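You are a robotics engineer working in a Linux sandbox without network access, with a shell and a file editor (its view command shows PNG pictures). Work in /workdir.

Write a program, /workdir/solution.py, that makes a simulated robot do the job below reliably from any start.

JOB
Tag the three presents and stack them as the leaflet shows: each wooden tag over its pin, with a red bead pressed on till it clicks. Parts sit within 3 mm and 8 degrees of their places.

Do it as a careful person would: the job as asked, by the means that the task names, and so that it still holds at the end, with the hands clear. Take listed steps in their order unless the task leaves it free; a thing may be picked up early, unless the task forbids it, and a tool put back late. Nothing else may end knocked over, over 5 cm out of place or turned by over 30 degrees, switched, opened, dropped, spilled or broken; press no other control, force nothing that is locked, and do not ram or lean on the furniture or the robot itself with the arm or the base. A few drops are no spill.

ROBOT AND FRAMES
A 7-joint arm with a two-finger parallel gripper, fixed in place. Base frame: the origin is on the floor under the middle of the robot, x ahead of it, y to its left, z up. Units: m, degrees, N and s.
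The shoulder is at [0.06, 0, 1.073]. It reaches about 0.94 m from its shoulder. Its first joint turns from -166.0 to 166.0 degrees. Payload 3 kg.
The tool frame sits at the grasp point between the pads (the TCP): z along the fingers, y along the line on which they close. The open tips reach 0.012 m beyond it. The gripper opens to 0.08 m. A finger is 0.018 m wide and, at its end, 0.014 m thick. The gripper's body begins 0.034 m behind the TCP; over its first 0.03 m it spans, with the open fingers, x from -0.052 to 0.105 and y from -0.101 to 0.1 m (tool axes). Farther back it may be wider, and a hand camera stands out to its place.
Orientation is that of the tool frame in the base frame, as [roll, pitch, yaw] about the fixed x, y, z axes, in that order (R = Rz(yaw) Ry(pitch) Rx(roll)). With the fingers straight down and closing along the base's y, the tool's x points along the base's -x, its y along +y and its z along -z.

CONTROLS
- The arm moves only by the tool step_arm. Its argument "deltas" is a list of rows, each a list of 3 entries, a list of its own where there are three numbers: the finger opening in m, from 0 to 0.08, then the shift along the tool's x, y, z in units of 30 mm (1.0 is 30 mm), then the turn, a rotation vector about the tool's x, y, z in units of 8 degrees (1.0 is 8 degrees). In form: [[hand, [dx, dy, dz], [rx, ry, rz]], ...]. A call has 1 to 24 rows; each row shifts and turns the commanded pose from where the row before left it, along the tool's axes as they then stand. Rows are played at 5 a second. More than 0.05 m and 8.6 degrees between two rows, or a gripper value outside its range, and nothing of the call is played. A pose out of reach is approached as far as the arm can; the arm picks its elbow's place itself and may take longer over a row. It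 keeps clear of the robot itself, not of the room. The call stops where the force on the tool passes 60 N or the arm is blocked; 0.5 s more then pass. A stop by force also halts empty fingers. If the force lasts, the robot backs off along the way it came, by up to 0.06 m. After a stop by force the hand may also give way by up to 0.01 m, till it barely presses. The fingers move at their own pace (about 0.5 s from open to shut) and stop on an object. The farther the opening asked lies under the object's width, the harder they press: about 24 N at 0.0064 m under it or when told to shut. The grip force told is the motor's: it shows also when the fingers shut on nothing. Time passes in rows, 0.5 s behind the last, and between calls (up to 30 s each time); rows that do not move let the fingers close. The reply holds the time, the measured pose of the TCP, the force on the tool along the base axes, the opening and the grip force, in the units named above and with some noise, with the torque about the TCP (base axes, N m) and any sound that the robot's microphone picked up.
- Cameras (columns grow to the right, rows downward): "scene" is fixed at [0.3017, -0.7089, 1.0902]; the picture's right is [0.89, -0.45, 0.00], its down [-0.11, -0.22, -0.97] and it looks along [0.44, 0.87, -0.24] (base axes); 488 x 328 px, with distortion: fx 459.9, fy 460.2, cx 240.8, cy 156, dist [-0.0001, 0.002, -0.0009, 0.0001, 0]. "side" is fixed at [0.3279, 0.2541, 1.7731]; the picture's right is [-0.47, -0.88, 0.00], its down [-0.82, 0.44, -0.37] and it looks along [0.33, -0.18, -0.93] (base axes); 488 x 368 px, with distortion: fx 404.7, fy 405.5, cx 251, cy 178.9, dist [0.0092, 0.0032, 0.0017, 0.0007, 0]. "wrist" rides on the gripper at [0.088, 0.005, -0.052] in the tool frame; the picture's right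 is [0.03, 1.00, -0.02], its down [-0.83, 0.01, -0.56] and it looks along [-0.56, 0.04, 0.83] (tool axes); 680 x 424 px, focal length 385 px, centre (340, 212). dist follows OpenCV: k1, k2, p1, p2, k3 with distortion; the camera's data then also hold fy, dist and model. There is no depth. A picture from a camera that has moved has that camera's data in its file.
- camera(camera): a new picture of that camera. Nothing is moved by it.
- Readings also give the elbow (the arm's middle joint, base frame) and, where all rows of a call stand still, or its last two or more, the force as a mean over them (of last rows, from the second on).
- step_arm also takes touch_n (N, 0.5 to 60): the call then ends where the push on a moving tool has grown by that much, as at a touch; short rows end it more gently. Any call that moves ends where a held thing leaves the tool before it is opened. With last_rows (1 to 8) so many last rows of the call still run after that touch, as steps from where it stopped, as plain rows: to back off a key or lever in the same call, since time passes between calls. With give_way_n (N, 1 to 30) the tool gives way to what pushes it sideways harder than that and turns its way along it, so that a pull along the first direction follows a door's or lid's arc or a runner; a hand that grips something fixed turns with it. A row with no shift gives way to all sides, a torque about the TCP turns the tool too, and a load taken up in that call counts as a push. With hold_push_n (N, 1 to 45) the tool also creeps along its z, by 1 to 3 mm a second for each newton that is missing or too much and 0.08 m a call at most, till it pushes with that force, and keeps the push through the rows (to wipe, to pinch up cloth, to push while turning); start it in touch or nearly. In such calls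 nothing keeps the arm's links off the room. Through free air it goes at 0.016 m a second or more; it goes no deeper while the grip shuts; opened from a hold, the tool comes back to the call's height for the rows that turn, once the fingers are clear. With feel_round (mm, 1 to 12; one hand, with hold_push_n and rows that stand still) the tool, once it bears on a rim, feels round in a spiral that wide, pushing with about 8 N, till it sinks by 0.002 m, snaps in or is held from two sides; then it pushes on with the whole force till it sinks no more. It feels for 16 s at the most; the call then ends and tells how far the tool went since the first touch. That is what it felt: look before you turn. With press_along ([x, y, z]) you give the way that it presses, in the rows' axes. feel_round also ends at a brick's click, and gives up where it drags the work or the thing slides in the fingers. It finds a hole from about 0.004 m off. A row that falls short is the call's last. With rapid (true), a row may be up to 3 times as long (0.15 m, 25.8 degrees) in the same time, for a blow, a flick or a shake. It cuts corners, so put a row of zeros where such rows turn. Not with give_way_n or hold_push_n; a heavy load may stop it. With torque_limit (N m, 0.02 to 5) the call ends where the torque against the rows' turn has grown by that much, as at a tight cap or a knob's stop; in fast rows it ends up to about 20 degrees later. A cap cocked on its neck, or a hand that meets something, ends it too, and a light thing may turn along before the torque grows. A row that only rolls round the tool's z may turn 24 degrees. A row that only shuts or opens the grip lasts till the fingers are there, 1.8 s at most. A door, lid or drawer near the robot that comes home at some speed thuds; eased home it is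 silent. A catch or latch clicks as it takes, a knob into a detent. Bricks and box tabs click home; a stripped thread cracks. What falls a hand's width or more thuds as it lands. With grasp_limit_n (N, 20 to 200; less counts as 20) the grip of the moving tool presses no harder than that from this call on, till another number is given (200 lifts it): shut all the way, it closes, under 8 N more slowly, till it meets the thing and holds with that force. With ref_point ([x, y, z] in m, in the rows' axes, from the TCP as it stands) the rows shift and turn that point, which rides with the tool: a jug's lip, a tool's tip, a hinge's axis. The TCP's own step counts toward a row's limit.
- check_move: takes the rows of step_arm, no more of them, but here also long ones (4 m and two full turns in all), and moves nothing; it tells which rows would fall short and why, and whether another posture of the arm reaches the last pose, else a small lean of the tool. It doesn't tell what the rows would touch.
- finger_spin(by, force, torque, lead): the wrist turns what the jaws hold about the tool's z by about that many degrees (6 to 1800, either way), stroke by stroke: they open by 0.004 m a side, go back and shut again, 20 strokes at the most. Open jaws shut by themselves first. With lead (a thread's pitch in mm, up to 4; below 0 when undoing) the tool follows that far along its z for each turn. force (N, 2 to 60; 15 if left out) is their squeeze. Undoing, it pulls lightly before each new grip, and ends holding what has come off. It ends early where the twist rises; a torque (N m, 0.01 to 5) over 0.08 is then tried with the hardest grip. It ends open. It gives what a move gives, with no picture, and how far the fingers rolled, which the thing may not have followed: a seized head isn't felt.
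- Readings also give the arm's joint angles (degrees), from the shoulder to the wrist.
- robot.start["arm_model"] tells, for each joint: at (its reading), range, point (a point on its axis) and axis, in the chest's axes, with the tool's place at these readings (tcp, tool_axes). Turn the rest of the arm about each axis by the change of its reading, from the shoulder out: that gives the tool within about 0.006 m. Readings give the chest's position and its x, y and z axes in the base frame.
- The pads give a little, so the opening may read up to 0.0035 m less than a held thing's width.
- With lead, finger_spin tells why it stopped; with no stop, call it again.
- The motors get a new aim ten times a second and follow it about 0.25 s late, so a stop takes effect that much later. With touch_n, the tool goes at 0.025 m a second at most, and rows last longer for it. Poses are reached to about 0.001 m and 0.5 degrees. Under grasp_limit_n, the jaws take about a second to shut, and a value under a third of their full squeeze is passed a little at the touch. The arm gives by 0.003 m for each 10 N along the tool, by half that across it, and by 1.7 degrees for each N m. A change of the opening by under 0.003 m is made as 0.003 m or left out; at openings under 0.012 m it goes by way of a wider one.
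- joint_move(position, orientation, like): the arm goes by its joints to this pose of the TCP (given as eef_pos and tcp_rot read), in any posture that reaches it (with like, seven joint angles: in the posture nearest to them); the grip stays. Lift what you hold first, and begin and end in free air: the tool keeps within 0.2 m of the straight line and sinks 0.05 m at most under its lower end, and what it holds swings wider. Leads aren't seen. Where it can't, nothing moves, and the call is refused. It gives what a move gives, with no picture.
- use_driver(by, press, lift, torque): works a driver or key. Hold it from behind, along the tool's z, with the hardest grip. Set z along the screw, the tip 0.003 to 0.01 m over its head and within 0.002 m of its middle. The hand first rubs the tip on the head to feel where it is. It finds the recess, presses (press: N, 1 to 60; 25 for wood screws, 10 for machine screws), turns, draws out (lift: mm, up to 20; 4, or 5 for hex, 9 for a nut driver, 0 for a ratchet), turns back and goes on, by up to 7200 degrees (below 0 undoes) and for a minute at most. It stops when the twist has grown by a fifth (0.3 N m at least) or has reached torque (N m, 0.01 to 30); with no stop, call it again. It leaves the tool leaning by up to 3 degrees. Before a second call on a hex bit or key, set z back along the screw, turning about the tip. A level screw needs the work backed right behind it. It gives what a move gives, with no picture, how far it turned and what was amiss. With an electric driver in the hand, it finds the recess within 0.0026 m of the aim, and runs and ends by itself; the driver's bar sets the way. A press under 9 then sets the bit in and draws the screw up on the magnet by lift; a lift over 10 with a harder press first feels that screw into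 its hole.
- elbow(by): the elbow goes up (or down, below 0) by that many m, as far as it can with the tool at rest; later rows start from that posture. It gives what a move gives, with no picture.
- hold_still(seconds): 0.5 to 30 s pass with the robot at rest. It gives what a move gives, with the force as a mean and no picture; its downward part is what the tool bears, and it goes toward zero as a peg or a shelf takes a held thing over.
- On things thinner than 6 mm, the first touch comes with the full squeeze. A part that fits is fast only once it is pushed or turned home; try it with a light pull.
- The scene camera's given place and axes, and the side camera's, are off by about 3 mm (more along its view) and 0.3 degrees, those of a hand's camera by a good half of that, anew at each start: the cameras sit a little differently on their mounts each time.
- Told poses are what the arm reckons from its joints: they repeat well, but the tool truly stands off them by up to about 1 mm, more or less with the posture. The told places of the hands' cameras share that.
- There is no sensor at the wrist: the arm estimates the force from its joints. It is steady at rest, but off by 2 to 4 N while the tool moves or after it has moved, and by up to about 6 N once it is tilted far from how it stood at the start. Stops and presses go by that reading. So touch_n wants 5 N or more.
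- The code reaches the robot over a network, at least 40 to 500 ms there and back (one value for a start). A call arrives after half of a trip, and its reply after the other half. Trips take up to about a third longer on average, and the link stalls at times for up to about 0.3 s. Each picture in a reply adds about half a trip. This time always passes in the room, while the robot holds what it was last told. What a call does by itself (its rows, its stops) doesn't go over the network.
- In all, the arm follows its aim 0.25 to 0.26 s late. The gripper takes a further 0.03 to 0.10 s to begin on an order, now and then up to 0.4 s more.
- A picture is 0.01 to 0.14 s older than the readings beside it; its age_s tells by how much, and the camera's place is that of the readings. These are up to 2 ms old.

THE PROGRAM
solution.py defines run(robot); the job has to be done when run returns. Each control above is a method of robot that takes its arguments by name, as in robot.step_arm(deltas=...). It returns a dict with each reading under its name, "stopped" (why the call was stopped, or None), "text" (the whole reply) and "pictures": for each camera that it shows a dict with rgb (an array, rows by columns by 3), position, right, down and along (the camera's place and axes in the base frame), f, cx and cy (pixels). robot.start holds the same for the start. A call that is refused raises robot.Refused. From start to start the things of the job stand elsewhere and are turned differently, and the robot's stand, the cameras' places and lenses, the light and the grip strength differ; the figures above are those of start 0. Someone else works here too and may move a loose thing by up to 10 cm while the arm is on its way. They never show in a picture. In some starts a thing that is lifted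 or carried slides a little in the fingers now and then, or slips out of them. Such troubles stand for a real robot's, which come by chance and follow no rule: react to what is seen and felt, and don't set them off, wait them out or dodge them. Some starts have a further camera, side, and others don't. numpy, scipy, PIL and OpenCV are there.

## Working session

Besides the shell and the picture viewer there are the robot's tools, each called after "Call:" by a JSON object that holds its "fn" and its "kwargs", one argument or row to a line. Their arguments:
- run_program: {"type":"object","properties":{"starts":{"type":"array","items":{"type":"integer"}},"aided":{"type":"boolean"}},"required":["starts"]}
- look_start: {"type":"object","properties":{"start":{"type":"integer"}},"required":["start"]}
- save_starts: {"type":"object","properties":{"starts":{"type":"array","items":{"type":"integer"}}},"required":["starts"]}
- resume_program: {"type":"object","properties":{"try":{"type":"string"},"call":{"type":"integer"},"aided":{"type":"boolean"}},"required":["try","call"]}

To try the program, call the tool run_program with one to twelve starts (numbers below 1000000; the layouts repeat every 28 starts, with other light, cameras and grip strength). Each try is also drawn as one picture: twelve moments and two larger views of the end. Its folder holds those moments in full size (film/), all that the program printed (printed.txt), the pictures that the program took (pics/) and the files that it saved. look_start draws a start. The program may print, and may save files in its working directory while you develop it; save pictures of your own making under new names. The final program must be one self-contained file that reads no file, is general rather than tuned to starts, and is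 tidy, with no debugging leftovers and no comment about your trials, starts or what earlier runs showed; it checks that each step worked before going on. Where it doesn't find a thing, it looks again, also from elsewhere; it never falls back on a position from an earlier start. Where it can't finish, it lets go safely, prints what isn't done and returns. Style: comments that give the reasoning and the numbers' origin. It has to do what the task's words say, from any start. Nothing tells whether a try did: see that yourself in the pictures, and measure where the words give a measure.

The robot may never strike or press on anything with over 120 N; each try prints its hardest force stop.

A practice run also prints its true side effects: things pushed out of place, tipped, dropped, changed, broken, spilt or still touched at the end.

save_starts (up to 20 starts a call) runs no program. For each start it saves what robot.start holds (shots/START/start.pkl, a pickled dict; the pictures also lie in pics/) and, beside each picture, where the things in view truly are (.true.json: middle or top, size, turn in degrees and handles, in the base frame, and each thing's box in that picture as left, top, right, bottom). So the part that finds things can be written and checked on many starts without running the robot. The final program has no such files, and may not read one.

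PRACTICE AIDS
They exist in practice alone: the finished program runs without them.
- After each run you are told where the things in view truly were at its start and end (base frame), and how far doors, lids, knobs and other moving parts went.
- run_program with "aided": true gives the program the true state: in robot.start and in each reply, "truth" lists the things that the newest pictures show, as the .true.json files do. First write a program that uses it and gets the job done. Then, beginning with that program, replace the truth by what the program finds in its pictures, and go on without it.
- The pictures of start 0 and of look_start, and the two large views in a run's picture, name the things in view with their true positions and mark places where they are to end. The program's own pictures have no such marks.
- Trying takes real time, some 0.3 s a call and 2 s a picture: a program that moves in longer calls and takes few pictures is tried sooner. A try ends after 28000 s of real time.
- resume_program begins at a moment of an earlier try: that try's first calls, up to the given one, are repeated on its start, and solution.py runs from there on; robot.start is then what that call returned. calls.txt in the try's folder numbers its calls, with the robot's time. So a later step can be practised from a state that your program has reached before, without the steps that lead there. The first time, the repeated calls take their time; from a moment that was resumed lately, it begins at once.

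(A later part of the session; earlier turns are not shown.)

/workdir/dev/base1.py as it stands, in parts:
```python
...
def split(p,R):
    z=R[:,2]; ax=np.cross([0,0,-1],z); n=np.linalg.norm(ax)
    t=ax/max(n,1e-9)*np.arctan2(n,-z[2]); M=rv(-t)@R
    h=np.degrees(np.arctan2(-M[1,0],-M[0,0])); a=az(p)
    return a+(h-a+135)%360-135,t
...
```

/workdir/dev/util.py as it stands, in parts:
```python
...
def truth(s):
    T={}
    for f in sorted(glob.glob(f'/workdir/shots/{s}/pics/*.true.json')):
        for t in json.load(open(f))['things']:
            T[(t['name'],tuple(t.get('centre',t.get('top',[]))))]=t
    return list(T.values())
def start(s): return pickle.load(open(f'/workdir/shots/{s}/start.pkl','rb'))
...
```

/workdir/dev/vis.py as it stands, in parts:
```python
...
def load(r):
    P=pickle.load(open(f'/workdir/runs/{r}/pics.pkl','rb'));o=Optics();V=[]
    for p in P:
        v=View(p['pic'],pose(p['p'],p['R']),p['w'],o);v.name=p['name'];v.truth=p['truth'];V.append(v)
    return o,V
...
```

```bash
cd /workdir/dev; cat dbg0.py e1.py vis.py util.py ba.py; cat p/20_outlines.py; cat ../shots/0/pics/000_wrist.true.json 2>/dev/null | head -50; ls ../shots/0 ../shots/0/pics
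```

```text
import pickle
np.set_printoptions(suppress=True,precision=2,linewidth=200)
PICS=[]
class Spy:
    def __init__(s,r): s.r=r;s.start=r.start;s.Refused=r.Refused;s.n=0;s.last=r.start
    def __getattr__(s,name):
        def call(**k):
            o=getattr(s.r,name)(**k);s.n+=1
            if name=='camera':
                PICS.append(dict(name=str(s.n),pic=o['pictures'][k['camera']],p=np.array(s.last['eef_pos']),R=Rotation.from_euler('xyz',s.last['tcp_rot'],degrees=True).as_matrix(),w=s.last['gripper_width'],truth=o.get('truth')));s.truth=o.get('truth')
                print(f'   #{s.n} pic {len(PICS)-1}')
            elif 'eef_pos' in o:
                s.last=o;ex={a:b for a,b in o.items() if a not in ('stopped','text','t','eef_pos','tcp_rot','force','moment','gripper_width','grasp_force','joint angles','elbow','chest position','chest axes','truth','pictures','mean force') and 'joints allow' not in a}
                print(f"   #{s.n} {o['t']} {name[:5]} n={len(k.get('deltas',[]))}",{a:b for a,b in k.items() if a!='deltas'} or '',np.array(o['eef_pos'])*1e3,'F',o.get('mean force',o['force']),'w',round(o['gripper_width']*1e3,1),o['grasp_force'],'q',[round(x) for x in o['joint angles']],o['stopped'] or '',ex or '')
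            return o
        return call
def show(F): return f'{F[:3,3]*1e3} yaw {yaw_of(F):.1f} tilt {tilt_of(F):.1f}'
TAGS=[Tag('reindeer',REINDEER_OUTLINE),Tag('nutcracker',NUTCRACKER_OUTLINE),Tag('candy',CANDY_OUTLINE)]
def run(robot):
  try:
    r=Spy(robot);a=Arm(r);T=robot.start['truth'];s=a.optics.scale=T[0]['size'][0]/.25
    for t,sh,gs in zip(T[3:6],TAGS,([(-2.6,-33),(-2.6,-41)],[(0,-40)],[(-2.5,-36.5),(-1.5,-41)])):
      F=level_pose(t['centre'],t['yaw'])@pose(-(sh.low+sh.high)/2*s)
      for g in gs:
        p=apply(F,np.array([*g,0])*MM*s);G=hand_pose(p+UP*(TIP-.0045),t['yaw']+90+(180 if 'nut' in t['name'] else 0))
        a.opening=.046;a.move(shifted(G,UP*.08));a.move(G,stride=.01,rest=1);a.look();a.grip(0);a.look();print([x for x in r.truth if x['name']==t['name']])
        a.move(shifted(G,UP*.03),stride=.01,rest=3);a.look();print([x for x in r.truth if x['name']==t['name']])
        a.move(G,stride=.005,rest=1);a.grip(.046);a.move(shifted(G,UP*.08));a.look();t=[x for x in r.truth if x['name']==t['name']][0];print(t)
        F=level_pose(t['centre'],t['yaw'])@pose(-(sh.low+sh.high)/2*s)
    t=T[6];G=hand_pose([*t['centre'][:2],t['foot_top_z'][0]+TIP+.002],0)
    a.opening=.03;a.move(shifted(G,UP*.08));a.move(G,stride=.01,rest=1);a.look();a.grip(0);a.look();a.move(shifted(G,UP*.03),stride=.01,rest=3);a.look();print([x for x in r.truth if 'bead' in x['name']])
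    a.move(G,stride=.005);a.grip(.03);a.move(shifted(G,UP*.12))
    t=T[0];G=hand_pose([*t['centre'][:2],t['foot_top_z'][0]+.045*s+TIP],0);print('top',G[2,3])
    a.opening=.08;a.move(shifted(G,UP*.1),shifted(G,UP*.008));a.move(shifted(G,-UP*.005),stride=.001,touch_n=6);a.move(rest=2)
    a.move(rest=4,hold_push_n=12);a.aim=a.tool
    a.move(shifted(a.aim,(0.04,0,0)),stride=.005,hold_push_n=12);a.look();print(r.truth[0]);a.aim=a.tool
    a.move(hand_pose(a.aim[:3,3]+(0.03,0,0),35),stride=.003,hold_push_n=12);a.look();print(r.truth[0]);a.aim=a.tool
    a.move(shifted(a.aim,UP*.1));a.look();print(r.truth[0])
    t=T[1];G=hand_pose([*t['centre'][:2],t['foot_top_z'][0]+.030],t['yaw']+90)
    a.move(shifted(G,UP*.12),G);a.look();a.grip(0);a.move(shifted(G,UP*.06),rest=3);a.look();print(r.truth)
    a.move(G,stride=.01);a.grip(.08);a.move(shifted(G,UP*.12))
  finally: pickle.dump(PICS,open('pics.pkl','wb'))
import glob as _g
for _f in ('10_geom','30_vision','40_view'): exec(open(f'/workdir/dev/p/{_f}.py').read())
from util import *
np.set_printoptions(suppress=True,precision=2,linewidth=200)
def load(r):
    P=pickle.load(open(f'/workdir/runs/{r}/pics.pkl','rb'));o=Optics();V=[]
    for p in P:
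        v=View(p['pic'],pose(p['p'],p['R']),p['w'],o);v.name=p['name'];v.truth=p['truth'];V.append(v)
    return o,V
def overlay(v,shape,frame,blocks=(),k=2,im=None):
    if im is None: im=cv2.resize(np.uint8(255*(v.rgb/255)**.7),None,fx=k,fy=k,interpolation=cv2.INTER_CUBIC)
    pts,pull,off,found=match_edges(v,shape,frame,2,blocks)
    for u,o,f in zip(v.project(pts),off,found):
        cv2.circle(im,tuple(np.int32(np.round(((u+.5)*k-.5)*16))),14,(0,255,0) if f and abs(o)<.7 else (255,255,0) if f and abs(o)<1.5 else (0,80,255),-1,cv2.LINE_AA,4)
    return im
import json,pickle,glob,numpy as np,cv2
def truth(s):
    T={}
    for f in sorted(glob.glob(f'/workdir/shots/{s}/pics/*.true.json')):
        for t in json.load(open(f))['things']:
            T[(t['name'],tuple(t.get('centre',t.get('top',[]))))]=t
    return list(T.values())
def start(s): return pickle.load(open(f'/workdir/shots/{s}/start.pkl','rb'))
def sheet(ims,cols,path,labels=None):
    h=max(i.shape[0] for i in ims);w=max(i.shape[1] for i in ims)
    rows=(len(ims)+cols-1)//cols
    S=np.zeros((rows*h,cols*w,3),np.uint8)
    for k,i in enumerate(ims):
        if i.ndim==2: i=np.dstack([i]*3)
        S[k//cols*h:k//cols*h+i.shape[0],k%cols*w:k%cols*w+i.shape[1]]=i
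        if labels is not None: cv2.putText(S,str(labels[k]),(k%cols*w+4,k//cols*h+18),0,0.6,(255,255,0),2)
    cv2.imwrite(path,S[...,::-1])
from vis import *
def mk(): return [Present('brown',(250,150),(-78,18),(.7,-1,.3),None),Present('green',(54,130),(0,44),(.4,.3,.3),None),Present('starry',(54,115),(0,37),(-.4,-.3,-.3),None)]
T=truth(2)
if __name__=='__main__':
 for proud,rnd in ((0.3,1.),(0,1.),(0.3,0.3),(0.3,2.)):
  Present.PROUD=proud;Present.ROUNDING=rnd;print(proud,rnd)
  for r in ('2','30','58'):
    o,V=load('007_start'+r)
    for sh,t in zip(mk(),T):
        vs=[v for v in V if sh.name in v.name]
        o.correction=np.eye(4);o.scale=.932
        F=level_pose([*t['centre'][:2],t['foot_top_z'][0]+.045],t['yaw'])
        f=fit_shape(vs,sh,F,(9,9,9,1,1,5),(10,8,5,3,3,2,2,2),calibrate=True)
        res=np.concatenate([(lambda m:m[2][m[3]])(match_edges(v,sh,f.frame,2,())) for v in vs])
        print(r,sh.name,'%.3f s=%.4f'%(f.score,o.scale),f.frame[:3,3]*1e3,'%.2f %.2f'%(yaw_of(f.frame),tilt_of(f.frame)),o.correction[:3,3]*1e3,rot_vector(o.correction),'mad %.2f'%np.median(abs(res)))
        if r=='2' and rnd==1 and proud:
            print(np.array([(fit_shape([v],sh,f.frame,(9,9,9,.01,.01,5),(3,2,2,2)).frame-f.frame)[:3,3]*1e3 for v in vs]).T)
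# ---------------------------------------------------------------- the tags' outlines
# Traced from close pictures, upright as on the leaflet: x y pairs in 0.1 mm from the middle of
# the hole. The outer loop comes first, then the cut-outs; the wood is always on the left.

REINDEER_OUTLINE = """
    43 -538 55 -536 70 -528 95 -503 106 -481 119 -432 119 -406 116 -384 104 -353 102 -336 101 -316
    110 -263 111 -233 104 -204 96 -157 96 -125 100 -116 107 -110 135 -103 151 -93 162 -83 180 -53
    189 -10 188 -2 179 -3 126 -16 111 -23 80 -44 67 -42 64 -35 122 -5 196 30 244 59 267 80 279 97
    293 128 295 167 290 193 279 225 269 232 260 229 262 217 277 187 277 162 274 137 268 120 261
    111 254 109 249 115 252 138 250 156 240 195 219 229 210 239 202 240 196 236 196 228 211 212
    223 187 229 164 232 148 232 122 228 98 220 80 210 73 207 73 204 77 201 113 182 165 165 188 157
    189 152 185 153 178 166 156 178 120 185 87 183 68 179 56 170 45 163 42 155 40 150 44 147 76
    141 99 134 114 129 118 125 118 120 114 121 107 129 87 129 45 122 29 107 18 72 5 65 4 60 14 61
    34 56 61 45 81 35 87 28 82 36 59 35 46 30 39 2 47 -14 46 -32 40 -37 43 -35 66 -37 71 -45 73
    -50 69 -56 60 -61 31 -65 25 -80 37 -88 49 -93 60 -96 79 -95 94 -90 112 -71 149 -70 158 -75 164
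    -83 163 -93 152 -106 130 -114 99 -118 58 -125 61 -152 89 -164 114 -172 139 -174 174 -171 208
    -161 250 -160 265 -166 270 -172 270 -181 258 -189 218 -191 198 -192 146 -179 90 -185 88 -201
    99 -212 113 -216 127 -218 153 -202 196 -203 205 -211 208 -222 199 -235 149 -240 147 -254 170
    -260 197 -260 219 -267 222 -270 217 -270 209 -263 169 -252 135 -242 116 -230 100 -200 68 -161
    48 -154 42 -155 20 -152 2 -142 -31 -135 -44 -116 -67 -97 -74 -85 -85 -85 -97 -96 -109 -138
    -138 -142 -154 -142 -165 -137 -175 -119 -200 -104 -205 -75 -207 -67 -216 -69 -231 -78 -267 -97
    -304 -120 -329 -153 -349 -170 -369 -173 -387 -173 -410 -170 -427 -159 -457 -137 -487 -114 -507
    -96 -519 -67 -533 -42 -541 -7 -546 34 -543; -17 -14 -20 -6 -22 6 -13 18 -6 21 5 21 18 15 21 6
    22 -1 14 -18 -1 -23"""
NUTCRACKER_OUTLINE = """
    86 -839 93 -830 95 -812 92 -799 85 -789 73 -786 52 -786 46 -779 55 -773 79 -774 82 -771 81
    -732 84 -701 75 -679 76 -653 82 -592 89 -582 103 -575 107 -569 111 -549 128 -529 134 -514 134
    -483 138 -438 133 -329 141 -314 141 -301 135 -278 123 -268 56 -265 52 -260 51 -254 54 -245 61
    -238 71 -233 72 -222 67 -234 64 -235 57 -227 58 -220 62 -215 71 -212 73 -207 76 -206 68 -171
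    69 -159 75 -150 70 -136 77 -55 68 -42 37 -39 33 -37 34 -33 45 -16 47 -2 44 15 33 34 25 39 15
    44 -9 47 -33 37 -45 17 -47 7 -47 -12 -35 -36 -42 -38 -56 -38 -69 -41 -78 -50 -72 -139 -79 -151
    -70 -164 -77 -197 -71 -208 -59 -220 -63 -236 -53 -254 -53 -264 -58 -266 -129 -267 -140 -274
    -144 -285 -146 -309 -136 -332 -140 -423 -136 -474 -137 -514 -129 -533 -111 -555 -111 -562 -105
    -563 -105 -577 -102 -579 -104 -582 -89 -583 -84 -592 -76 -676 -83 -700 -80 -770 -75 -773 -49
    -772 -43 -777 -47 -784 -77 -784 -85 -787 -92 -793 -95 -809 -90 -825 -76 -840 -62 -846 -40 -844
    -29 -837 -20 -829 -13 -813 -8 -790 -8 -737 0 -729 5 -732 10 -742 11 -785 14 -802 21 -820 35
    -833 50 -842 72 -846; -73 -406 -65 -400 -50 -403 -34 -401 24 -403 52 -399 48 -394 37 -393 -24
    -389 -62 -394 -73 -387 -74 -381 -73 -373 -63 -368 -48 -371 -20 -371 30 -374 58 -368 65 -371 73
    -379 70 -390 62 -397 71 -406 72 -416 66 -424 61 -426 28 -422 -30 -419 -59 -426 -68 -422 -73
    -415; 44 -577 36 -569 18 -500 18 -492 44 -481 67 -479 72 -482 77 -491 90 -533 99 -556 100 -566
    90 -577 84 -580 61 -583; -99 -565 -95 -548 -73 -482 -62 -480 -20 -490 -19 -497 -31 -552 -39
    -572 -45 -578 -64 -581 -97 -571; -11 -683 -17 -662 -12 -628 -13 -573 -7 -561 2 -559 9 -565 13
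    -577 12 -630 15 -670 10 -685 4 -690 -2 -690; -73 -344 -64 -338 25 -342 61 -338 67 -341 73 -349
    72 -360 60 -366 28 -362 -34 -361 -50 -365 -63 -366 -71 -359 -74 -352; -17 -457 -8 -451 15 -453
    20 -462 34 -453 68 -447 78 -446 83 -453 81 -460 75 -467 42 -480 30 -478 21 -471 19 -480 15
    -484 -6 -483 -14 -481 -19 -471; -15 -23 -24 -12 -27 -2 -26 9 -19 19 -7 26 13 25 24 15 26 1 26
    -10 16 -22 8 -26 -8 -26; -44 -259 -40 -256 -30 -256 -33 -250 -32 -245 -21 -236 -13 -232 -4
    -234 16 -234 32 -246 29 -251 23 -253 -21 -256 -22 -259 -15 -270 -17 -275 -20 -278 -37 -277 -46
    -270; -18 -139 -18 -123 -30 -111 -24 -106 -12 -104 -6 -91 -2 -88 9 -101 25 -105 16 -119 19
    -138 14 -139 -1 -136 -16 -143; -27 -477 -68 -472 -78 -464 -80 -453 -72 -444 -61 -445 -30 -453
    -25 -459 -25 -474"""
CANDY_OUTLINE = """
    40 -705 54 -692 59 -681 60 -661 59 -641 52 -621 53 -614 26 -492 28 -469 34 -466 39 -469 93
    -528 97 -515 98 -485 104 -476 116 -474 164 -475 171 -471 150 -456 114 -439 107 -433 127 -401
    135 -370 139 -346 139 -314 125 -269 154 -258 169 -242 180 -214 185 -168 184 -150 176 -118 162
    -90 146 -69 131 -54 104 -36 89 -30 50 -20 48 -17 50 7 39 31 20 45 9 47 -9 47 -26 41 -43 27 -48
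    13 -49 -1 -46 -18 -35 -31 -34 -35 -66 -66 -82 -91 -97 -127 -104 -158 -105 -208 -95 -277 -101
    -281 -140 -284 -165 -296 -179 -313 -187 -331 -190 -354 -190 -371 -186 -399 -171 -438 -149 -471
    -130 -484 -133 -494 -137 -498 -140 -508 -168 -568 -166 -572 -156 -569 -127 -549 -111 -547 -100
    -557 -89 -577 -81 -582 -73 -558 -66 -516 -60 -511 -55 -512 -49 -519 -43 -559 -35 -597 -19 -684
    -10 -696 -2 -703 11 -708 22 -709; -13 -260 -18 -239 -24 -197 -25 -165 -17 -128 -2 -108 15 -98
    34 -96 62 -104 85 -122 93 -134 103 -155 103 -173 93 -217 91 -238 87 -242 55 -238 56 -226 67
    -221 71 -214 80 -179 82 -159 75 -149 72 -131 69 -126 57 -120 32 -117 5 -127 -5 -133 -9 -153
    -22 -173 -18 -203 -14 -218 -8 -226 -5 -240 9 -242 12 -240 18 -244 13 -253 2 -262 -10 -266; -58
    -384 -64 -369 -71 -332 -71 -321 -68 -312 -59 -302 -45 -298 -33 -297 -23 -305 -17 -321 -11 -348
    -11 -370 -13 -377 -26 -389 -45 -393; -10 -639 -22 -576 -11 -560 5 -543 14 -540 23 -546 34 -612
    8 -644 -4 -648; 112 -241 108 -234 108 -219 115 -207 137 -182 151 -158 158 -154 162 -154 169
    -163 169 -176 158 -228 152 -239 143 -247 136 -250 122 -250; -76 -285 -83 -244 -50 -204 -44
    -200 -42 -203 -30 -273 -39 -281 -71 -291; 74 -93 63 -83 62 -78 67 -65 79 -47 83 -45 102 -52
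    125 -72 125 -77 120 -87 102 -109; -83 -144 -84 -133 -74 -104 -59 -84 -56 -84 -43 -88 -29 -105
    -27 -111 -27 -124 -35 -133 -53 -139 -65 -148 -77 -151; -11 -21 -19 -14 -25 -4 -21 13 -16 18 -6
    24 10 22 20 12 24 6 23 -9 7 -26; 104 -411 100 -411 95 -406 94 -392 84 -385 66 -380 25 -381 19
    -374 19 -368 25 -363 51 -362 72 -364 93 -371 104 -384 108 -397 108 -408; -145 -448 -145 -434
    -142 -422 -130 -408 -120 -402 -76 -388 -71 -392 -70 -399 -75 -404 -122 -421 -132 -435 -130
    -456 -133 -459 -139 -458; -43 -459 -45 -448 -38 -415 -33 -406 -25 -404 -17 -411 -4 -430 -23
    -455 -34 -465; 82 -435 65 -436 48 -430 28 -412 19 -392 20 -387 26 -382 39 -404 56 -416 63 -418
    86 -417 91 -422 90 -430; -122 -466 -119 -461 -116 -458 -100 -456 -84 -442 -80 -433 -75 -411
    -73 -409 -67 -409 -64 -413 -65 -430 -76 -454 -88 -466 -106 -475 -117 -474"""


{"time_s": 0.0, "things": [{"name": "big brown present", "centre": [0.661, 0.105, 0.772], "size": [0.234, 0.14, 0.054], "yaw": -175.0, "tilt": 0, "foot_top_z": [0.746, 0.799], "box": [94, 217, 252, 363]}, {"name": "slim green present", "centre": [0.641, 0.31, 0.772], "size": [0.05, 0.122, 0.054], "yaw": 40.0, "tilt": 0, "foot_top_z": [0.746, 0.799], "box": [287, 245, 380, 326]}, {"name": "starry present", "centre": [0.77, 0.433, 0.772], "size": [0.05, 0.108, 0.054], "yaw": -6.0, "tilt": 0, "foot_top_z": [0.746, 0.799], "box": [371, 323, 449, 369]}, {"name": "reindeer tag", "centre": [0.758, -0.227, 0.754], "size": [0.053, 0.076, 0.003], "yaw": -84.0, "tilt": 0, "foot_top_z": [0.753, 0.756], "box": [0, 341, 8, 350]}, {"name": "nutcracker tag", "centre": [0.751, -0.148, 0.754], "size": [0.027, 0.083, 0.003], "yaw": -90.0, "tilt": 0, "foot_top_z": [0.753, 0.756], "box": [12, 312, 44, 350]}, {"name": "candy cane tag", "centre": [0.751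, -0.082, 0.754], "size": [0.035, 0.071, 0.003], "yaw": -89.0, "tilt": 0, "foot_top_z": [0.753, 0.756], "box": [59, 315, 86, 343]}, {"name": "red bead", "centre": [0.644, -0.218, 0.753], "size": [0.017, 0.017, 0.015], "yaw": 16.0, "tilt": 0, "foot_top_z": [0.746, 0.761]}, {"name": "red bead", "centre": [0.572, -0.1, 0.753], "size": [0.017, 0.017, 0.015], "yaw": 144.0, "tilt": 0, "foot_top_z": [0.746, 0.761], "box": [3, 231, 20, 245]}, {"name": "red bead", "centre": [0.635, -0.126, 0.753], "size": [0.017, 0.017, 0.015], "yaw": 122.0, "tilt": 0, "foot_top_z": [0.746, 0.761], "box": [4, 268, 20, 281]}]}../shots/0:
pics
start.pkl

../shots/0/pics:
000_scene.json
000_scene.png
000_scene.true.json
000_side.json
000_side.png
000_side.true.json
000_wrist.json
000_wrist.png
000_wrist.true.json
```

View /workdir/start0/pics/000_side.png

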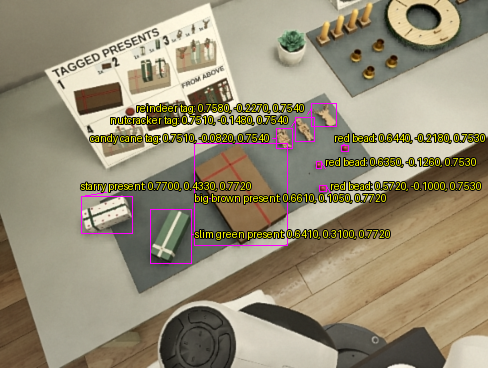

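View /workdir/start0/pics/000_wrist.png

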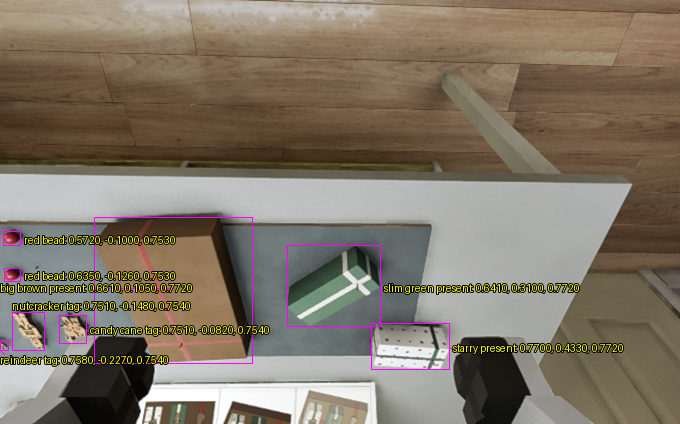

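```bash
cd /workdir/dev; cat plan.py; ls ../v; python - <<'E'
from util import *
for s in range(28):
    T=truth(s);S=start(s)
    print(s,[k for k in S['pictures']][2:],np.round(S['eef_pos'],2),' '.join('%s(%d,%d,y%d%s)'%(t['name'].split()[-2][:2] if 'bead' not in t['name'] else 'o',np.hypot(t['centre'][0]-.06,t['centre'][1])*1e3,np.degrees(np.arctan2(t['centre'][1],t['centre'][0]-.06)),t['yaw'] if 'bead' not in t['name'] else 0,'' if not t['tilt'] else ',t%d'%t['tilt']) for t in T if any(k in t['name'] for k in ('present','tag','bead'))))
E
```

```text
from util import *
from scipy.ndimage import map_coordinates as mc
fs=sorted(glob.glob('../runs/005_start0/pics/*wrist.png'))[2:6]
Q=[[[238,162],[691,162],[690,438],[234,432]],[[1257-952,160],[1717-952,161],[1717-952,441],[1253-952,435]],[[190,730-594],[719,726-594],[720,1047-594],[188,1045-594]],[[1224-952,727-594],[1757-952,726-594],[1758-952,1050-594],[1219-952,1043-594]]]
out=[]
for f,q in zip(fs,Q):
    im=cv2.imread(f)[::-1,::-1].copy();q=(np.float32(q)+.5)/1.4-.5
    dst=np.float32([[-125,-75],[125,-75],[125,75],[-125,75]])*6+[810,510]
    for it in range(3):
        H=cv2.getPerspectiveTransform(np.float32(q),np.float32(dst));w=cv2.warpPerspective(im,H,(1620,1020),flags=cv2.INTER_CUBIC);g=w.mean(2)
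        L=[]
        for k in range(4):
            a,b=dst[k],dst[(k+1)%4];t=(b-a)/np.linalg.norm(b-a);n=np.array([t[1],-t[0]]);P=[]
            for u in np.linspace(.05,.95,40):
                p=a+(b-a)*u;s=np.arange(-12,13);v=mc(g,(p+s[:,None]*n).T[::-1],order=1);d=np.maximum(np.gradient(v),0)**2;P.append(p+n*(d@s)/d.sum())
            vx,vy,x,y=cv2.fitLine(np.float32(P),cv2.DIST_HUBER,0,.01,.01).ravel();L.append(np.cross([x,y,1],[x+vx*100,y+vy*100,1]))
        C=np.array([np.cross(L[k-1],L[k]) for k in range(4)]);C=C[:,:2]/C[:,2:]
        q=cv2.perspectiveTransform(C[None],np.linalg.inv(H))[0]
    out.append(w.astype(float))
w=np.mean(out,0);cv2.imwrite('../v/plan.png',np.uint8(255*(w/255)**.6))
def edges(v,off):
    d=np.linalg.norm(np.gradient(v,axis=0),axis=1)
    return [round(float((i+(d[i-1]-d[i+1])/2/(d[i-1]-2*d[i]+d[i+1])-off)/6),1) for i in range(3,len(d)-3) if d[i]==d[i-3:i+4].max() and d[i]>3.5]
print('x at y=-55',edges(w[510+54*6:510+56*6].mean(0),810))
print('x at y=45',edges(w[510-47*6:510-45*6].mean(0),810))
for x in (-110,-15,2,70,108): print('y at x',x,[-e for e in edges(w[:,810+x*6-5:810+x*6+5].mean(1),510)])
a.png
b.png
plan.png
scene0.png
scene1.png
wrist0.png
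wrist1.png
0 ['side'] [0.35 0.3  1.1 ] br(610,9,y-175) gr(658,28,y40) st(831,31,y-6) re(733,-18,y-84) nu(706,-12,y-90) ca(695,-6,y-89) o(623,-20,y0) o(521,-11,y0) o(588,-12,y0)
1 ['side'] [0.48 0.06 1.04] br(604,54,y134) gr(674,74,y31) st(820,73,y-156,t6) re(726,18,y127) nu(704,24,y118) ca(681,30,y122) o(595,18,y0) o(527,21,y0) o(506,27,y0)
2 ['side'] [0.44 0.2  1.03] br(461,57,y-174) gr(507,81,y170) st(637,94,y8) re(726,37,y-28) nu(668,42,y-174) ca(633,47,y179) o(509,36,y0) o(714,30,y0) o(596,31,y0) ta(521,60,y-14)
3 ['side'] [0.38 0.41 1.06] br(730,34,y-67) gr(754,51,y132) st(779,63,y-81,t7) re(804,11,y127) nu(766,16,y-24) ca(752,21,y-66) o(592,14,y0) o(718,9,y0) o(699,16,y0) ta(684,34,y-58)
4 ['side'] [0.52 0.21 1.03] br(731,55,y165) gr(710,69,y163) st(842,79,y75) re(809,33,y-47) nu(781,38,y-19) ca(759,42,y142) o(692,26,y0) o(611,36,y0) o(641,36,y0) ta(676,55,y-32)
5 ['side'] [0.4  0.09 1.02] br(637,52,y20) gr(863,77,y-37) st(773,65,y180) re(756,23,y-58) nu(734,29,y137) ca(722,34,y-74) o(675,22,y0) o(573,30,y0) o(688,18,y0)
6 ['side'] [0.27 0.37 1.04] br(745,48,y-60) gr(606,48,y-128) st(771,71,y38) re(788,21,y130) nu(763,27,y135) ca(751,32,y107) o(591,27,y0) o(610,29,y0) o(671,20,y0) ta(701,46,y-52)
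7 ['side'] [0.44 0.3  1.  ] br(666,47,y142) gr(542,58,y21) st(713,72,y109) re(718,20,y121) nu(699,26,y-70) ca(677,32,y136) o(609,30,y0) o(521,30,y0) o(638,22,y0) ta(614,47,y-48)
8 ['side'] [0.04 0.52 1.02] br(606,52,y-35) gr(452,50,y-111) st(730,81,y77) re(699,25,y157) nu(666,32,y127) ca(637,37,y-11) o(628,20,y0) o(589,35,y0) o(544,18,y0)
9 ['side'] [ 0.19 -0.32  1.02] br(680,-22,y169) gr(628,-5,y-94) st(693,10,y74) re(820,-39,y59) nu(783,-34,y-116) ca(759,-29,y69) o(628,-38,y0) o(733,-41,y0) o(673,-38,y0)
10 ['side'] [0.06 0.5  1.1 ] br(665,51,y-105) gr(681,73,y166) st(808,76,y-40) re(724,23,y-75) nu(706,30,y151) ca(695,35,y-82) o(624,21,y0) o(531,34,y0) o(587,17,y0)
11 ['side'] [0.4 0.3 1.1] br(717,58,y-37) gr(603,70,y45) st(775,83,y-103) re(792,35,y132) nu(760,40,y-19) ca(742,45,y169) o(700,37,y0) o(731,35,y0) o(672,42,y0) ta(678,58,y-34)
12 ['side'] [0.47 0.2  1.11] br(664,46,y46) gr(776,58,y-2) st(791,68,y80) re(751,17,y126) nu(729,24,y113) ca(707,29,y128) o(681,13,y0) o(635,16,y0) o(548,23,y0) ta(651,43,y-52)
13 ['side'] [ 0.49 -0.01  1.07] br(648,54,y-52) gr(748,75,y-9) st(698,67,y-47) re(741,25,y130) nu(719,32,y171) ca(699,37,y-61) o(632,19,y0) o(536,33,y0) o(681,24,y0)
14 ['side'] [0.4  0.09 1.12] br(665,68,y-118) gr(761,83,y172) st(786,91,y147) re(766,41,y155) nu(743,48,y171) ca(728,54,y137) o(642,39,y0) o(598,46,y0) o(643,51,y0)
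15 ['side'] [0.18 0.5  1.08] br(665,46,y-98) gr(873,60,y-151) st(779,73,y45) re(806,19,y-56) nu(776,26,y-65) ca(770,31,y-52) o(715,15,y0) o(680,28,y0) o(615,32,y0)
16 ['side'] [0.3 0.4 1.1] br(662,43,y31) gr(738,67,y-61) st(806,71,y-68) re(747,20,y132) nu(728,26,y-61) ca(717,32,y111) o(594,15,y0) o(632,18,y0) o(686,17,y0) ta(668,46,y-54)
17 ['side'] [0.42 0.09 1.06] br(786,44,y-139) gr(869,59,y-136) st(797,66,y-102) re(826,21,y-48) nu(806,26,y-25) ca(793,31,y132) o(699,17,y0) o(785,18,y0) o(666,15,y0)
18 ['side'] [0.08 0.44 1.04] br(630,49,y38) gr(778,65,y-63) st(757,75,y-84) re(736,26,y-61) nu(706,32,y-66) ca(696,38,y131) o(603,21,y0) o(542,35,y0) o(658,25,y0)
19 ['side'] [0.2  0.41 1.08] br(640,43,y46) gr(790,60,y72) st(662,59,y147) re(811,19,y-45) nu(789,24,y-58) ca(765,29,y129) o(646,17,y0) o(662,23,y0) o(709,22,y0)
20 ['side'] [0.38 0.2  1.1 ] br(771,40,y-83) gr(898,65,y-135,t5) st(760,63,y91) re(796,16,y-44) nu(773,22,y-39) ca(755,27,y-48) o(684,10,y0) o(696,12,y0) o(646,18,y0)
21 ['side'] [0.46 0.05 1.05] br(681,54,y171) gr(658,76,y130) st(854,80,y73,t5) re(808,31,y137) nu(775,36,y135) ca(763,41,y133) o(676,31,y0) o(722,22,y0) o(670,23,y0)
22 ['side'] [0.41 0.1  1.05] br(619,43,y25) gr(598,65,y-63) st(752,75,y-140,t6) re(769,20,y165) nu(733,25,y153) ca(715,31,y-44) o(591,25,y0) o(651,8,y0) o(620,13,y0)
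23 ['side'] [0.56 0.03 1.03] br(576,42,y-94) gr(536,59,y24) st(693,57,y-132) re(799,12,y-29) nu(750,18,y-34) ca(706,23,y139) o(628,16,y0) o(737,8,y0) o(764,23,y0) ta(593,35,y-40)
24 ['side'] [0.41 0.17 1.04] br(632,43,y-96) gr(741,58,y138) st(683,68,y-36) re(791,17,y143) nu(760,22,y-54) ca(742,27,y115) o(630,20,y0) o(800,12,y0) o(757,10,y0) ta(670,40,y-50)
25 ['side'] [ 0.39 -0.15  1.04] br(752,9,y8) gr(770,33,y-67) st(889,33,y-155,t7) re(799,-14,y115) nu(771,-9,y91) ca(760,-3,y103) o(714,-22,y0) o(616,-9,y0) o(618,-3,y0)
26 ['side'] [0.2  0.5  1.11] br(648,38,y-119) gr(658,65,y103) st(812,61,y-44) re(753,9,y123) nu(721,15,y-37) ca(698,21,y143) o(532,18,y0) o(667,3,y0) o(629,16,y0)
27 ['side'] [0.47 0.   1.  ] br(677,52,y-44) gr(779,70,y-39) st(790,76,y-46) re(719,26,y-61) nu(698,32,y-58) ca(695,38,y-52) o(585,20,y0) o(606,25,y0) o(532,34,y0)
```

```bash
cd /workdir; python -c "
import cv2
a=cv2.imread('v/plan.png');cv2.imwrite('v/a.png',cv2.resize(a,None,fx=.5,fy=.5,interpolation=cv2.INTER_AREA))
import pickle
S=pickle.load(open('shots/0/start.pkl','rb'));print(S['arm_model']);print(S.keys())"; sed -n 1,40p runs/008_start0/printed.txt | cut -c1-220
```

```text
{'at': [50.29, -25.19, -3.95, 140.21, -1.87, 64.94, 47.44], 'range': [[-164.0, 164.0], [-99.0, 99.0], [-164.0, 164.0], [6.0, 174.0], [-164.0, 164.0], [-33.0, 179.0], [-209.0, 119.0]], 'point': [[0.06, 0.0, 0.0], [0.06, 0.0, 0.0], [-0.0259, -0.1034, 0.286], [0.026, -0.0498, 0.321], [0.2866, 0.2306, 0.233], [0.2866, 0.2306, 0.233], [0.3461, 0.2955, 0.126]], 'axis': [[0.0, 0.0, 1.0], [-0.7693, 0.6389, 0.0], [-0.2719, -0.3274, 0.9049], [-0.7276, 0.6854, 0.0293], [0.612, 0.6678, -0.4236], [-0.7373, 0.6756, -0.0002], [0.0001, -0.0002, -1.0]], 'slides': [False, False, False, False, False, False, False], 'tcp': [0.3461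, 0.2954, 0.026], 'tool_axes': [[-1.0, -0.0011, -0.0001], [-0.0011, 1.0, -0.0002], [0.0001, -0.0002, -1.0]]}
dict_keys(['stopped', 'text', 't', 'eef_pos', 'tcp_rot', 'force', 'moment', 'gripper_width', 'grasp_force', 'joint angles', 'elbow', 'chest position', 'chest axes', 'pictures', 'arm_model'])
   #1 4.8 step_ n=21  [ 739.6 -225.4  843.3] F [-1.2, 3.2, 1.4] w 46.1 0.0 q [2, 49, -26, 84, 25, 53, -38]  
   #2 7.5 step_ n=9  [ 739.6 -225.5  763.1] F [1.9, 0.8, -0.8] w 46.1 0.0 q [1, 58, -24, 81, 28, 47, -39]  
   #3 pic 0
   #4 9.1 step_ n=2  [ 739.6 -225.5  763.1] F [1.86, 0.83, -0.49] w 26.0 24.4 q [1, 58, -24, 81, 28, 47, -39]  
   #5 pic 1
[{'name': 'reindeer tag', 'centre': [0.758, -0.227, 0.755], 'size': [0.053, 0.076, 0.003], 'yaw': -83.0, 'tilt': 0, 'foot_top_z': [0.753, 0.756]}]
   #6 11.5 step_ n=7  [ 739.5 -225.6  793.2] F [-0.13, 0.7, 1.4] w 26.0 23.8 q [1, 54, -25, 83, 27, 49, -39]  
   #7 pic 2
[{'name': 'reindeer tag', 'centre': [0.758, -0.227, 0.785], 'size': [0.053, 0.076, 0.003], 'yaw': -83.0, 'tilt': 0, 'foot_top_z': [0.783, 0.786]}]
   #8 14.2 step_ n=8  [ 740.  -225.5  762.8] F [-0.2, -0.2, 0.5] w 26.0 24.0 q [0, 58, -24, 81, 28, 47, -39]  
   #9 15.5 step_ n=2  [ 739.9 -225.5  762.8] F [-0.11, -0.01, 0.29] w 46.1 0.1 q [0, 58, -24, 81, 28, 47, -39]  
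   #10 16.8 step_ n=3  [ 739.1 -225.6  842.5] F [0.5, 1.9, -0.6] w 46.1 0.0 q [2, 49, -26, 85, 25, 52, -38]  
   #11 pic 3
{'name': 'reindeer tag', 'centre': [0.758, -0.227, 0.754], 'size': [0.053, 0.076, 0.003], 'yaw': -84.0, 'tilt': 0, 'foot_top_z': [0.753, 0.756]}
   #12 18.0 step_ n=1  [ 732.  -226.4  842.7] F [0.2, 1.4, -0.5] w 46.1 0.1 q [2, 48, -26, 87, 25, 51, -38]  
   #13 20.4 step_ n=9  [ 732.  -226.1  762.8] F [0.4, 1.5, -0.6] w 46.1 0.0 q [1, 56, -24, 84, 28, 46, -40]  
   #14 pic 4
   #15 22.4 step_ n=2  [ 732.  -226.2  762.9] F [0.47, 1.62, -0.5] w 26.0 23.7 q [1, 56, -24, 84, 28, 46, -40]  
   #16 pic 5
[{'name': 'reindeer tag', 'centre': [0.758, -0.227, 0.754], 'size': [0.053, 0.076, 0.003], 'yaw': -83.0, 'tilt': 0, 'foot_top_z': [0.753, 0.756]}]
   #17 24.8 step_ n=7  [ 732.2 -226.6  793.3] F [1.07, 0.39, -0.8] w 26.0 23.8 q [1, 53, -25, 85, 27, 48, -39]  
   #18 pic 6
[{'name': 'reindeer tag', 'centre': [0.758, -0.228, 0.785], 'size': [0.053, 0.076, 0.003], 'yaw': -84.0, 'tilt': 0, 'foot_top_z': [0.784, 0.786]}]
   #19 27.4 step_ n=8  [ 731.7 -225.9  763.2] F [1.9, 0.5, 1.2] w 26.0 24.2 q [0, 56, -24, 84, 28, 46, -39]  
   #20 28.8 step_ n=2  [ 731.7 -225.9  763.1] F [1.85, 0.58, 1.3] w 46.1 0.1 q [0, 56, -24, 84, 28, 46, -39]  
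   #21 30.1 step_ n=3  [ 732.  -226.2  843.1] F [0.7, 1.7, 0.2] w 46.1 0.0 q [3, 48, -27, 87, 26, 52, -39]  
   #22 pic 7
{'name': 'reindeer tag', 'centre': [0.758, -0.227, 0.754], 'size': [0.053, 0.076, 0.003], 'yaw': -83.0, 'tilt': 0, 'foot_top_z': [0.753, 0.756]}
   #23 35.8 step_ n=24  [ 750.5 -148.4  842.8] F [1.8, 1.0, 1.7] w 46.1 0.0 q [-17, 44, 6, 88, -5, 48, -189]  
   #24 38.3 step_ n=9  [ 750.6 -148.4  762.6] F [-0.4, 0.9, -1.4] w 46.1 0.0 q [-16, 52, 4, 86, -5, 42, -189]  
   #25 pic 8
   #26 39.9 step_ n=2  [ 750.7 -148.4  762.8] F [-0.23, 0.96, -1.24] w 25.5 24.0 q [-16, 52, 4, 86, -5, 42, -189]  
   #27 pic 9
[{'name': 'nutcracker tag', 'centre': [0.751, -0.149, 0.755], 'size': [0.027, 0.083, 0.003], 'yaw': -91.0, 'tilt': 0, 'foot_top_z': [0.753, 0.756]}]
   #28 42.3 step_ n=7  [ 750.7 -148.7  792.6] F [0.93, -0.17, -0.38] w 25.5 24.3 q [-16, 49, 5, 87, -5, 44, -189]  
   #29 pic 10
[{'name': 'nutcracker tag', 'centre': [0.751, -0.149, 0.784], 'size': [0.027, 0.083, 0.003], 'yaw': -91.0, 'tilt': 0, 'foot_top_z': [0.783, 0.786]}]
   #30 44.9 step_ n=8  [ 750.6 -148.7  762.7] F [0.7, 1.6, -0.1] w 25.5 24.2 q [-16, 52, 5, 86, -6, 42, -189]  
   #31 46.2 step_ n=2  [ 750.6 -148.7  762.7] F [0.62, 1.66, -0.57] w 45.6 0.0 q [-16, 52, 5, 86, -6, 42, -189]  
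   #32 47.5 step_ n=3  [ 750.2 -148.7  841.9] F [0.5, -0.6, 1.8] w 45.6 0.1 q [-17, 44, 6, 88, -6, 48, -189]  
```

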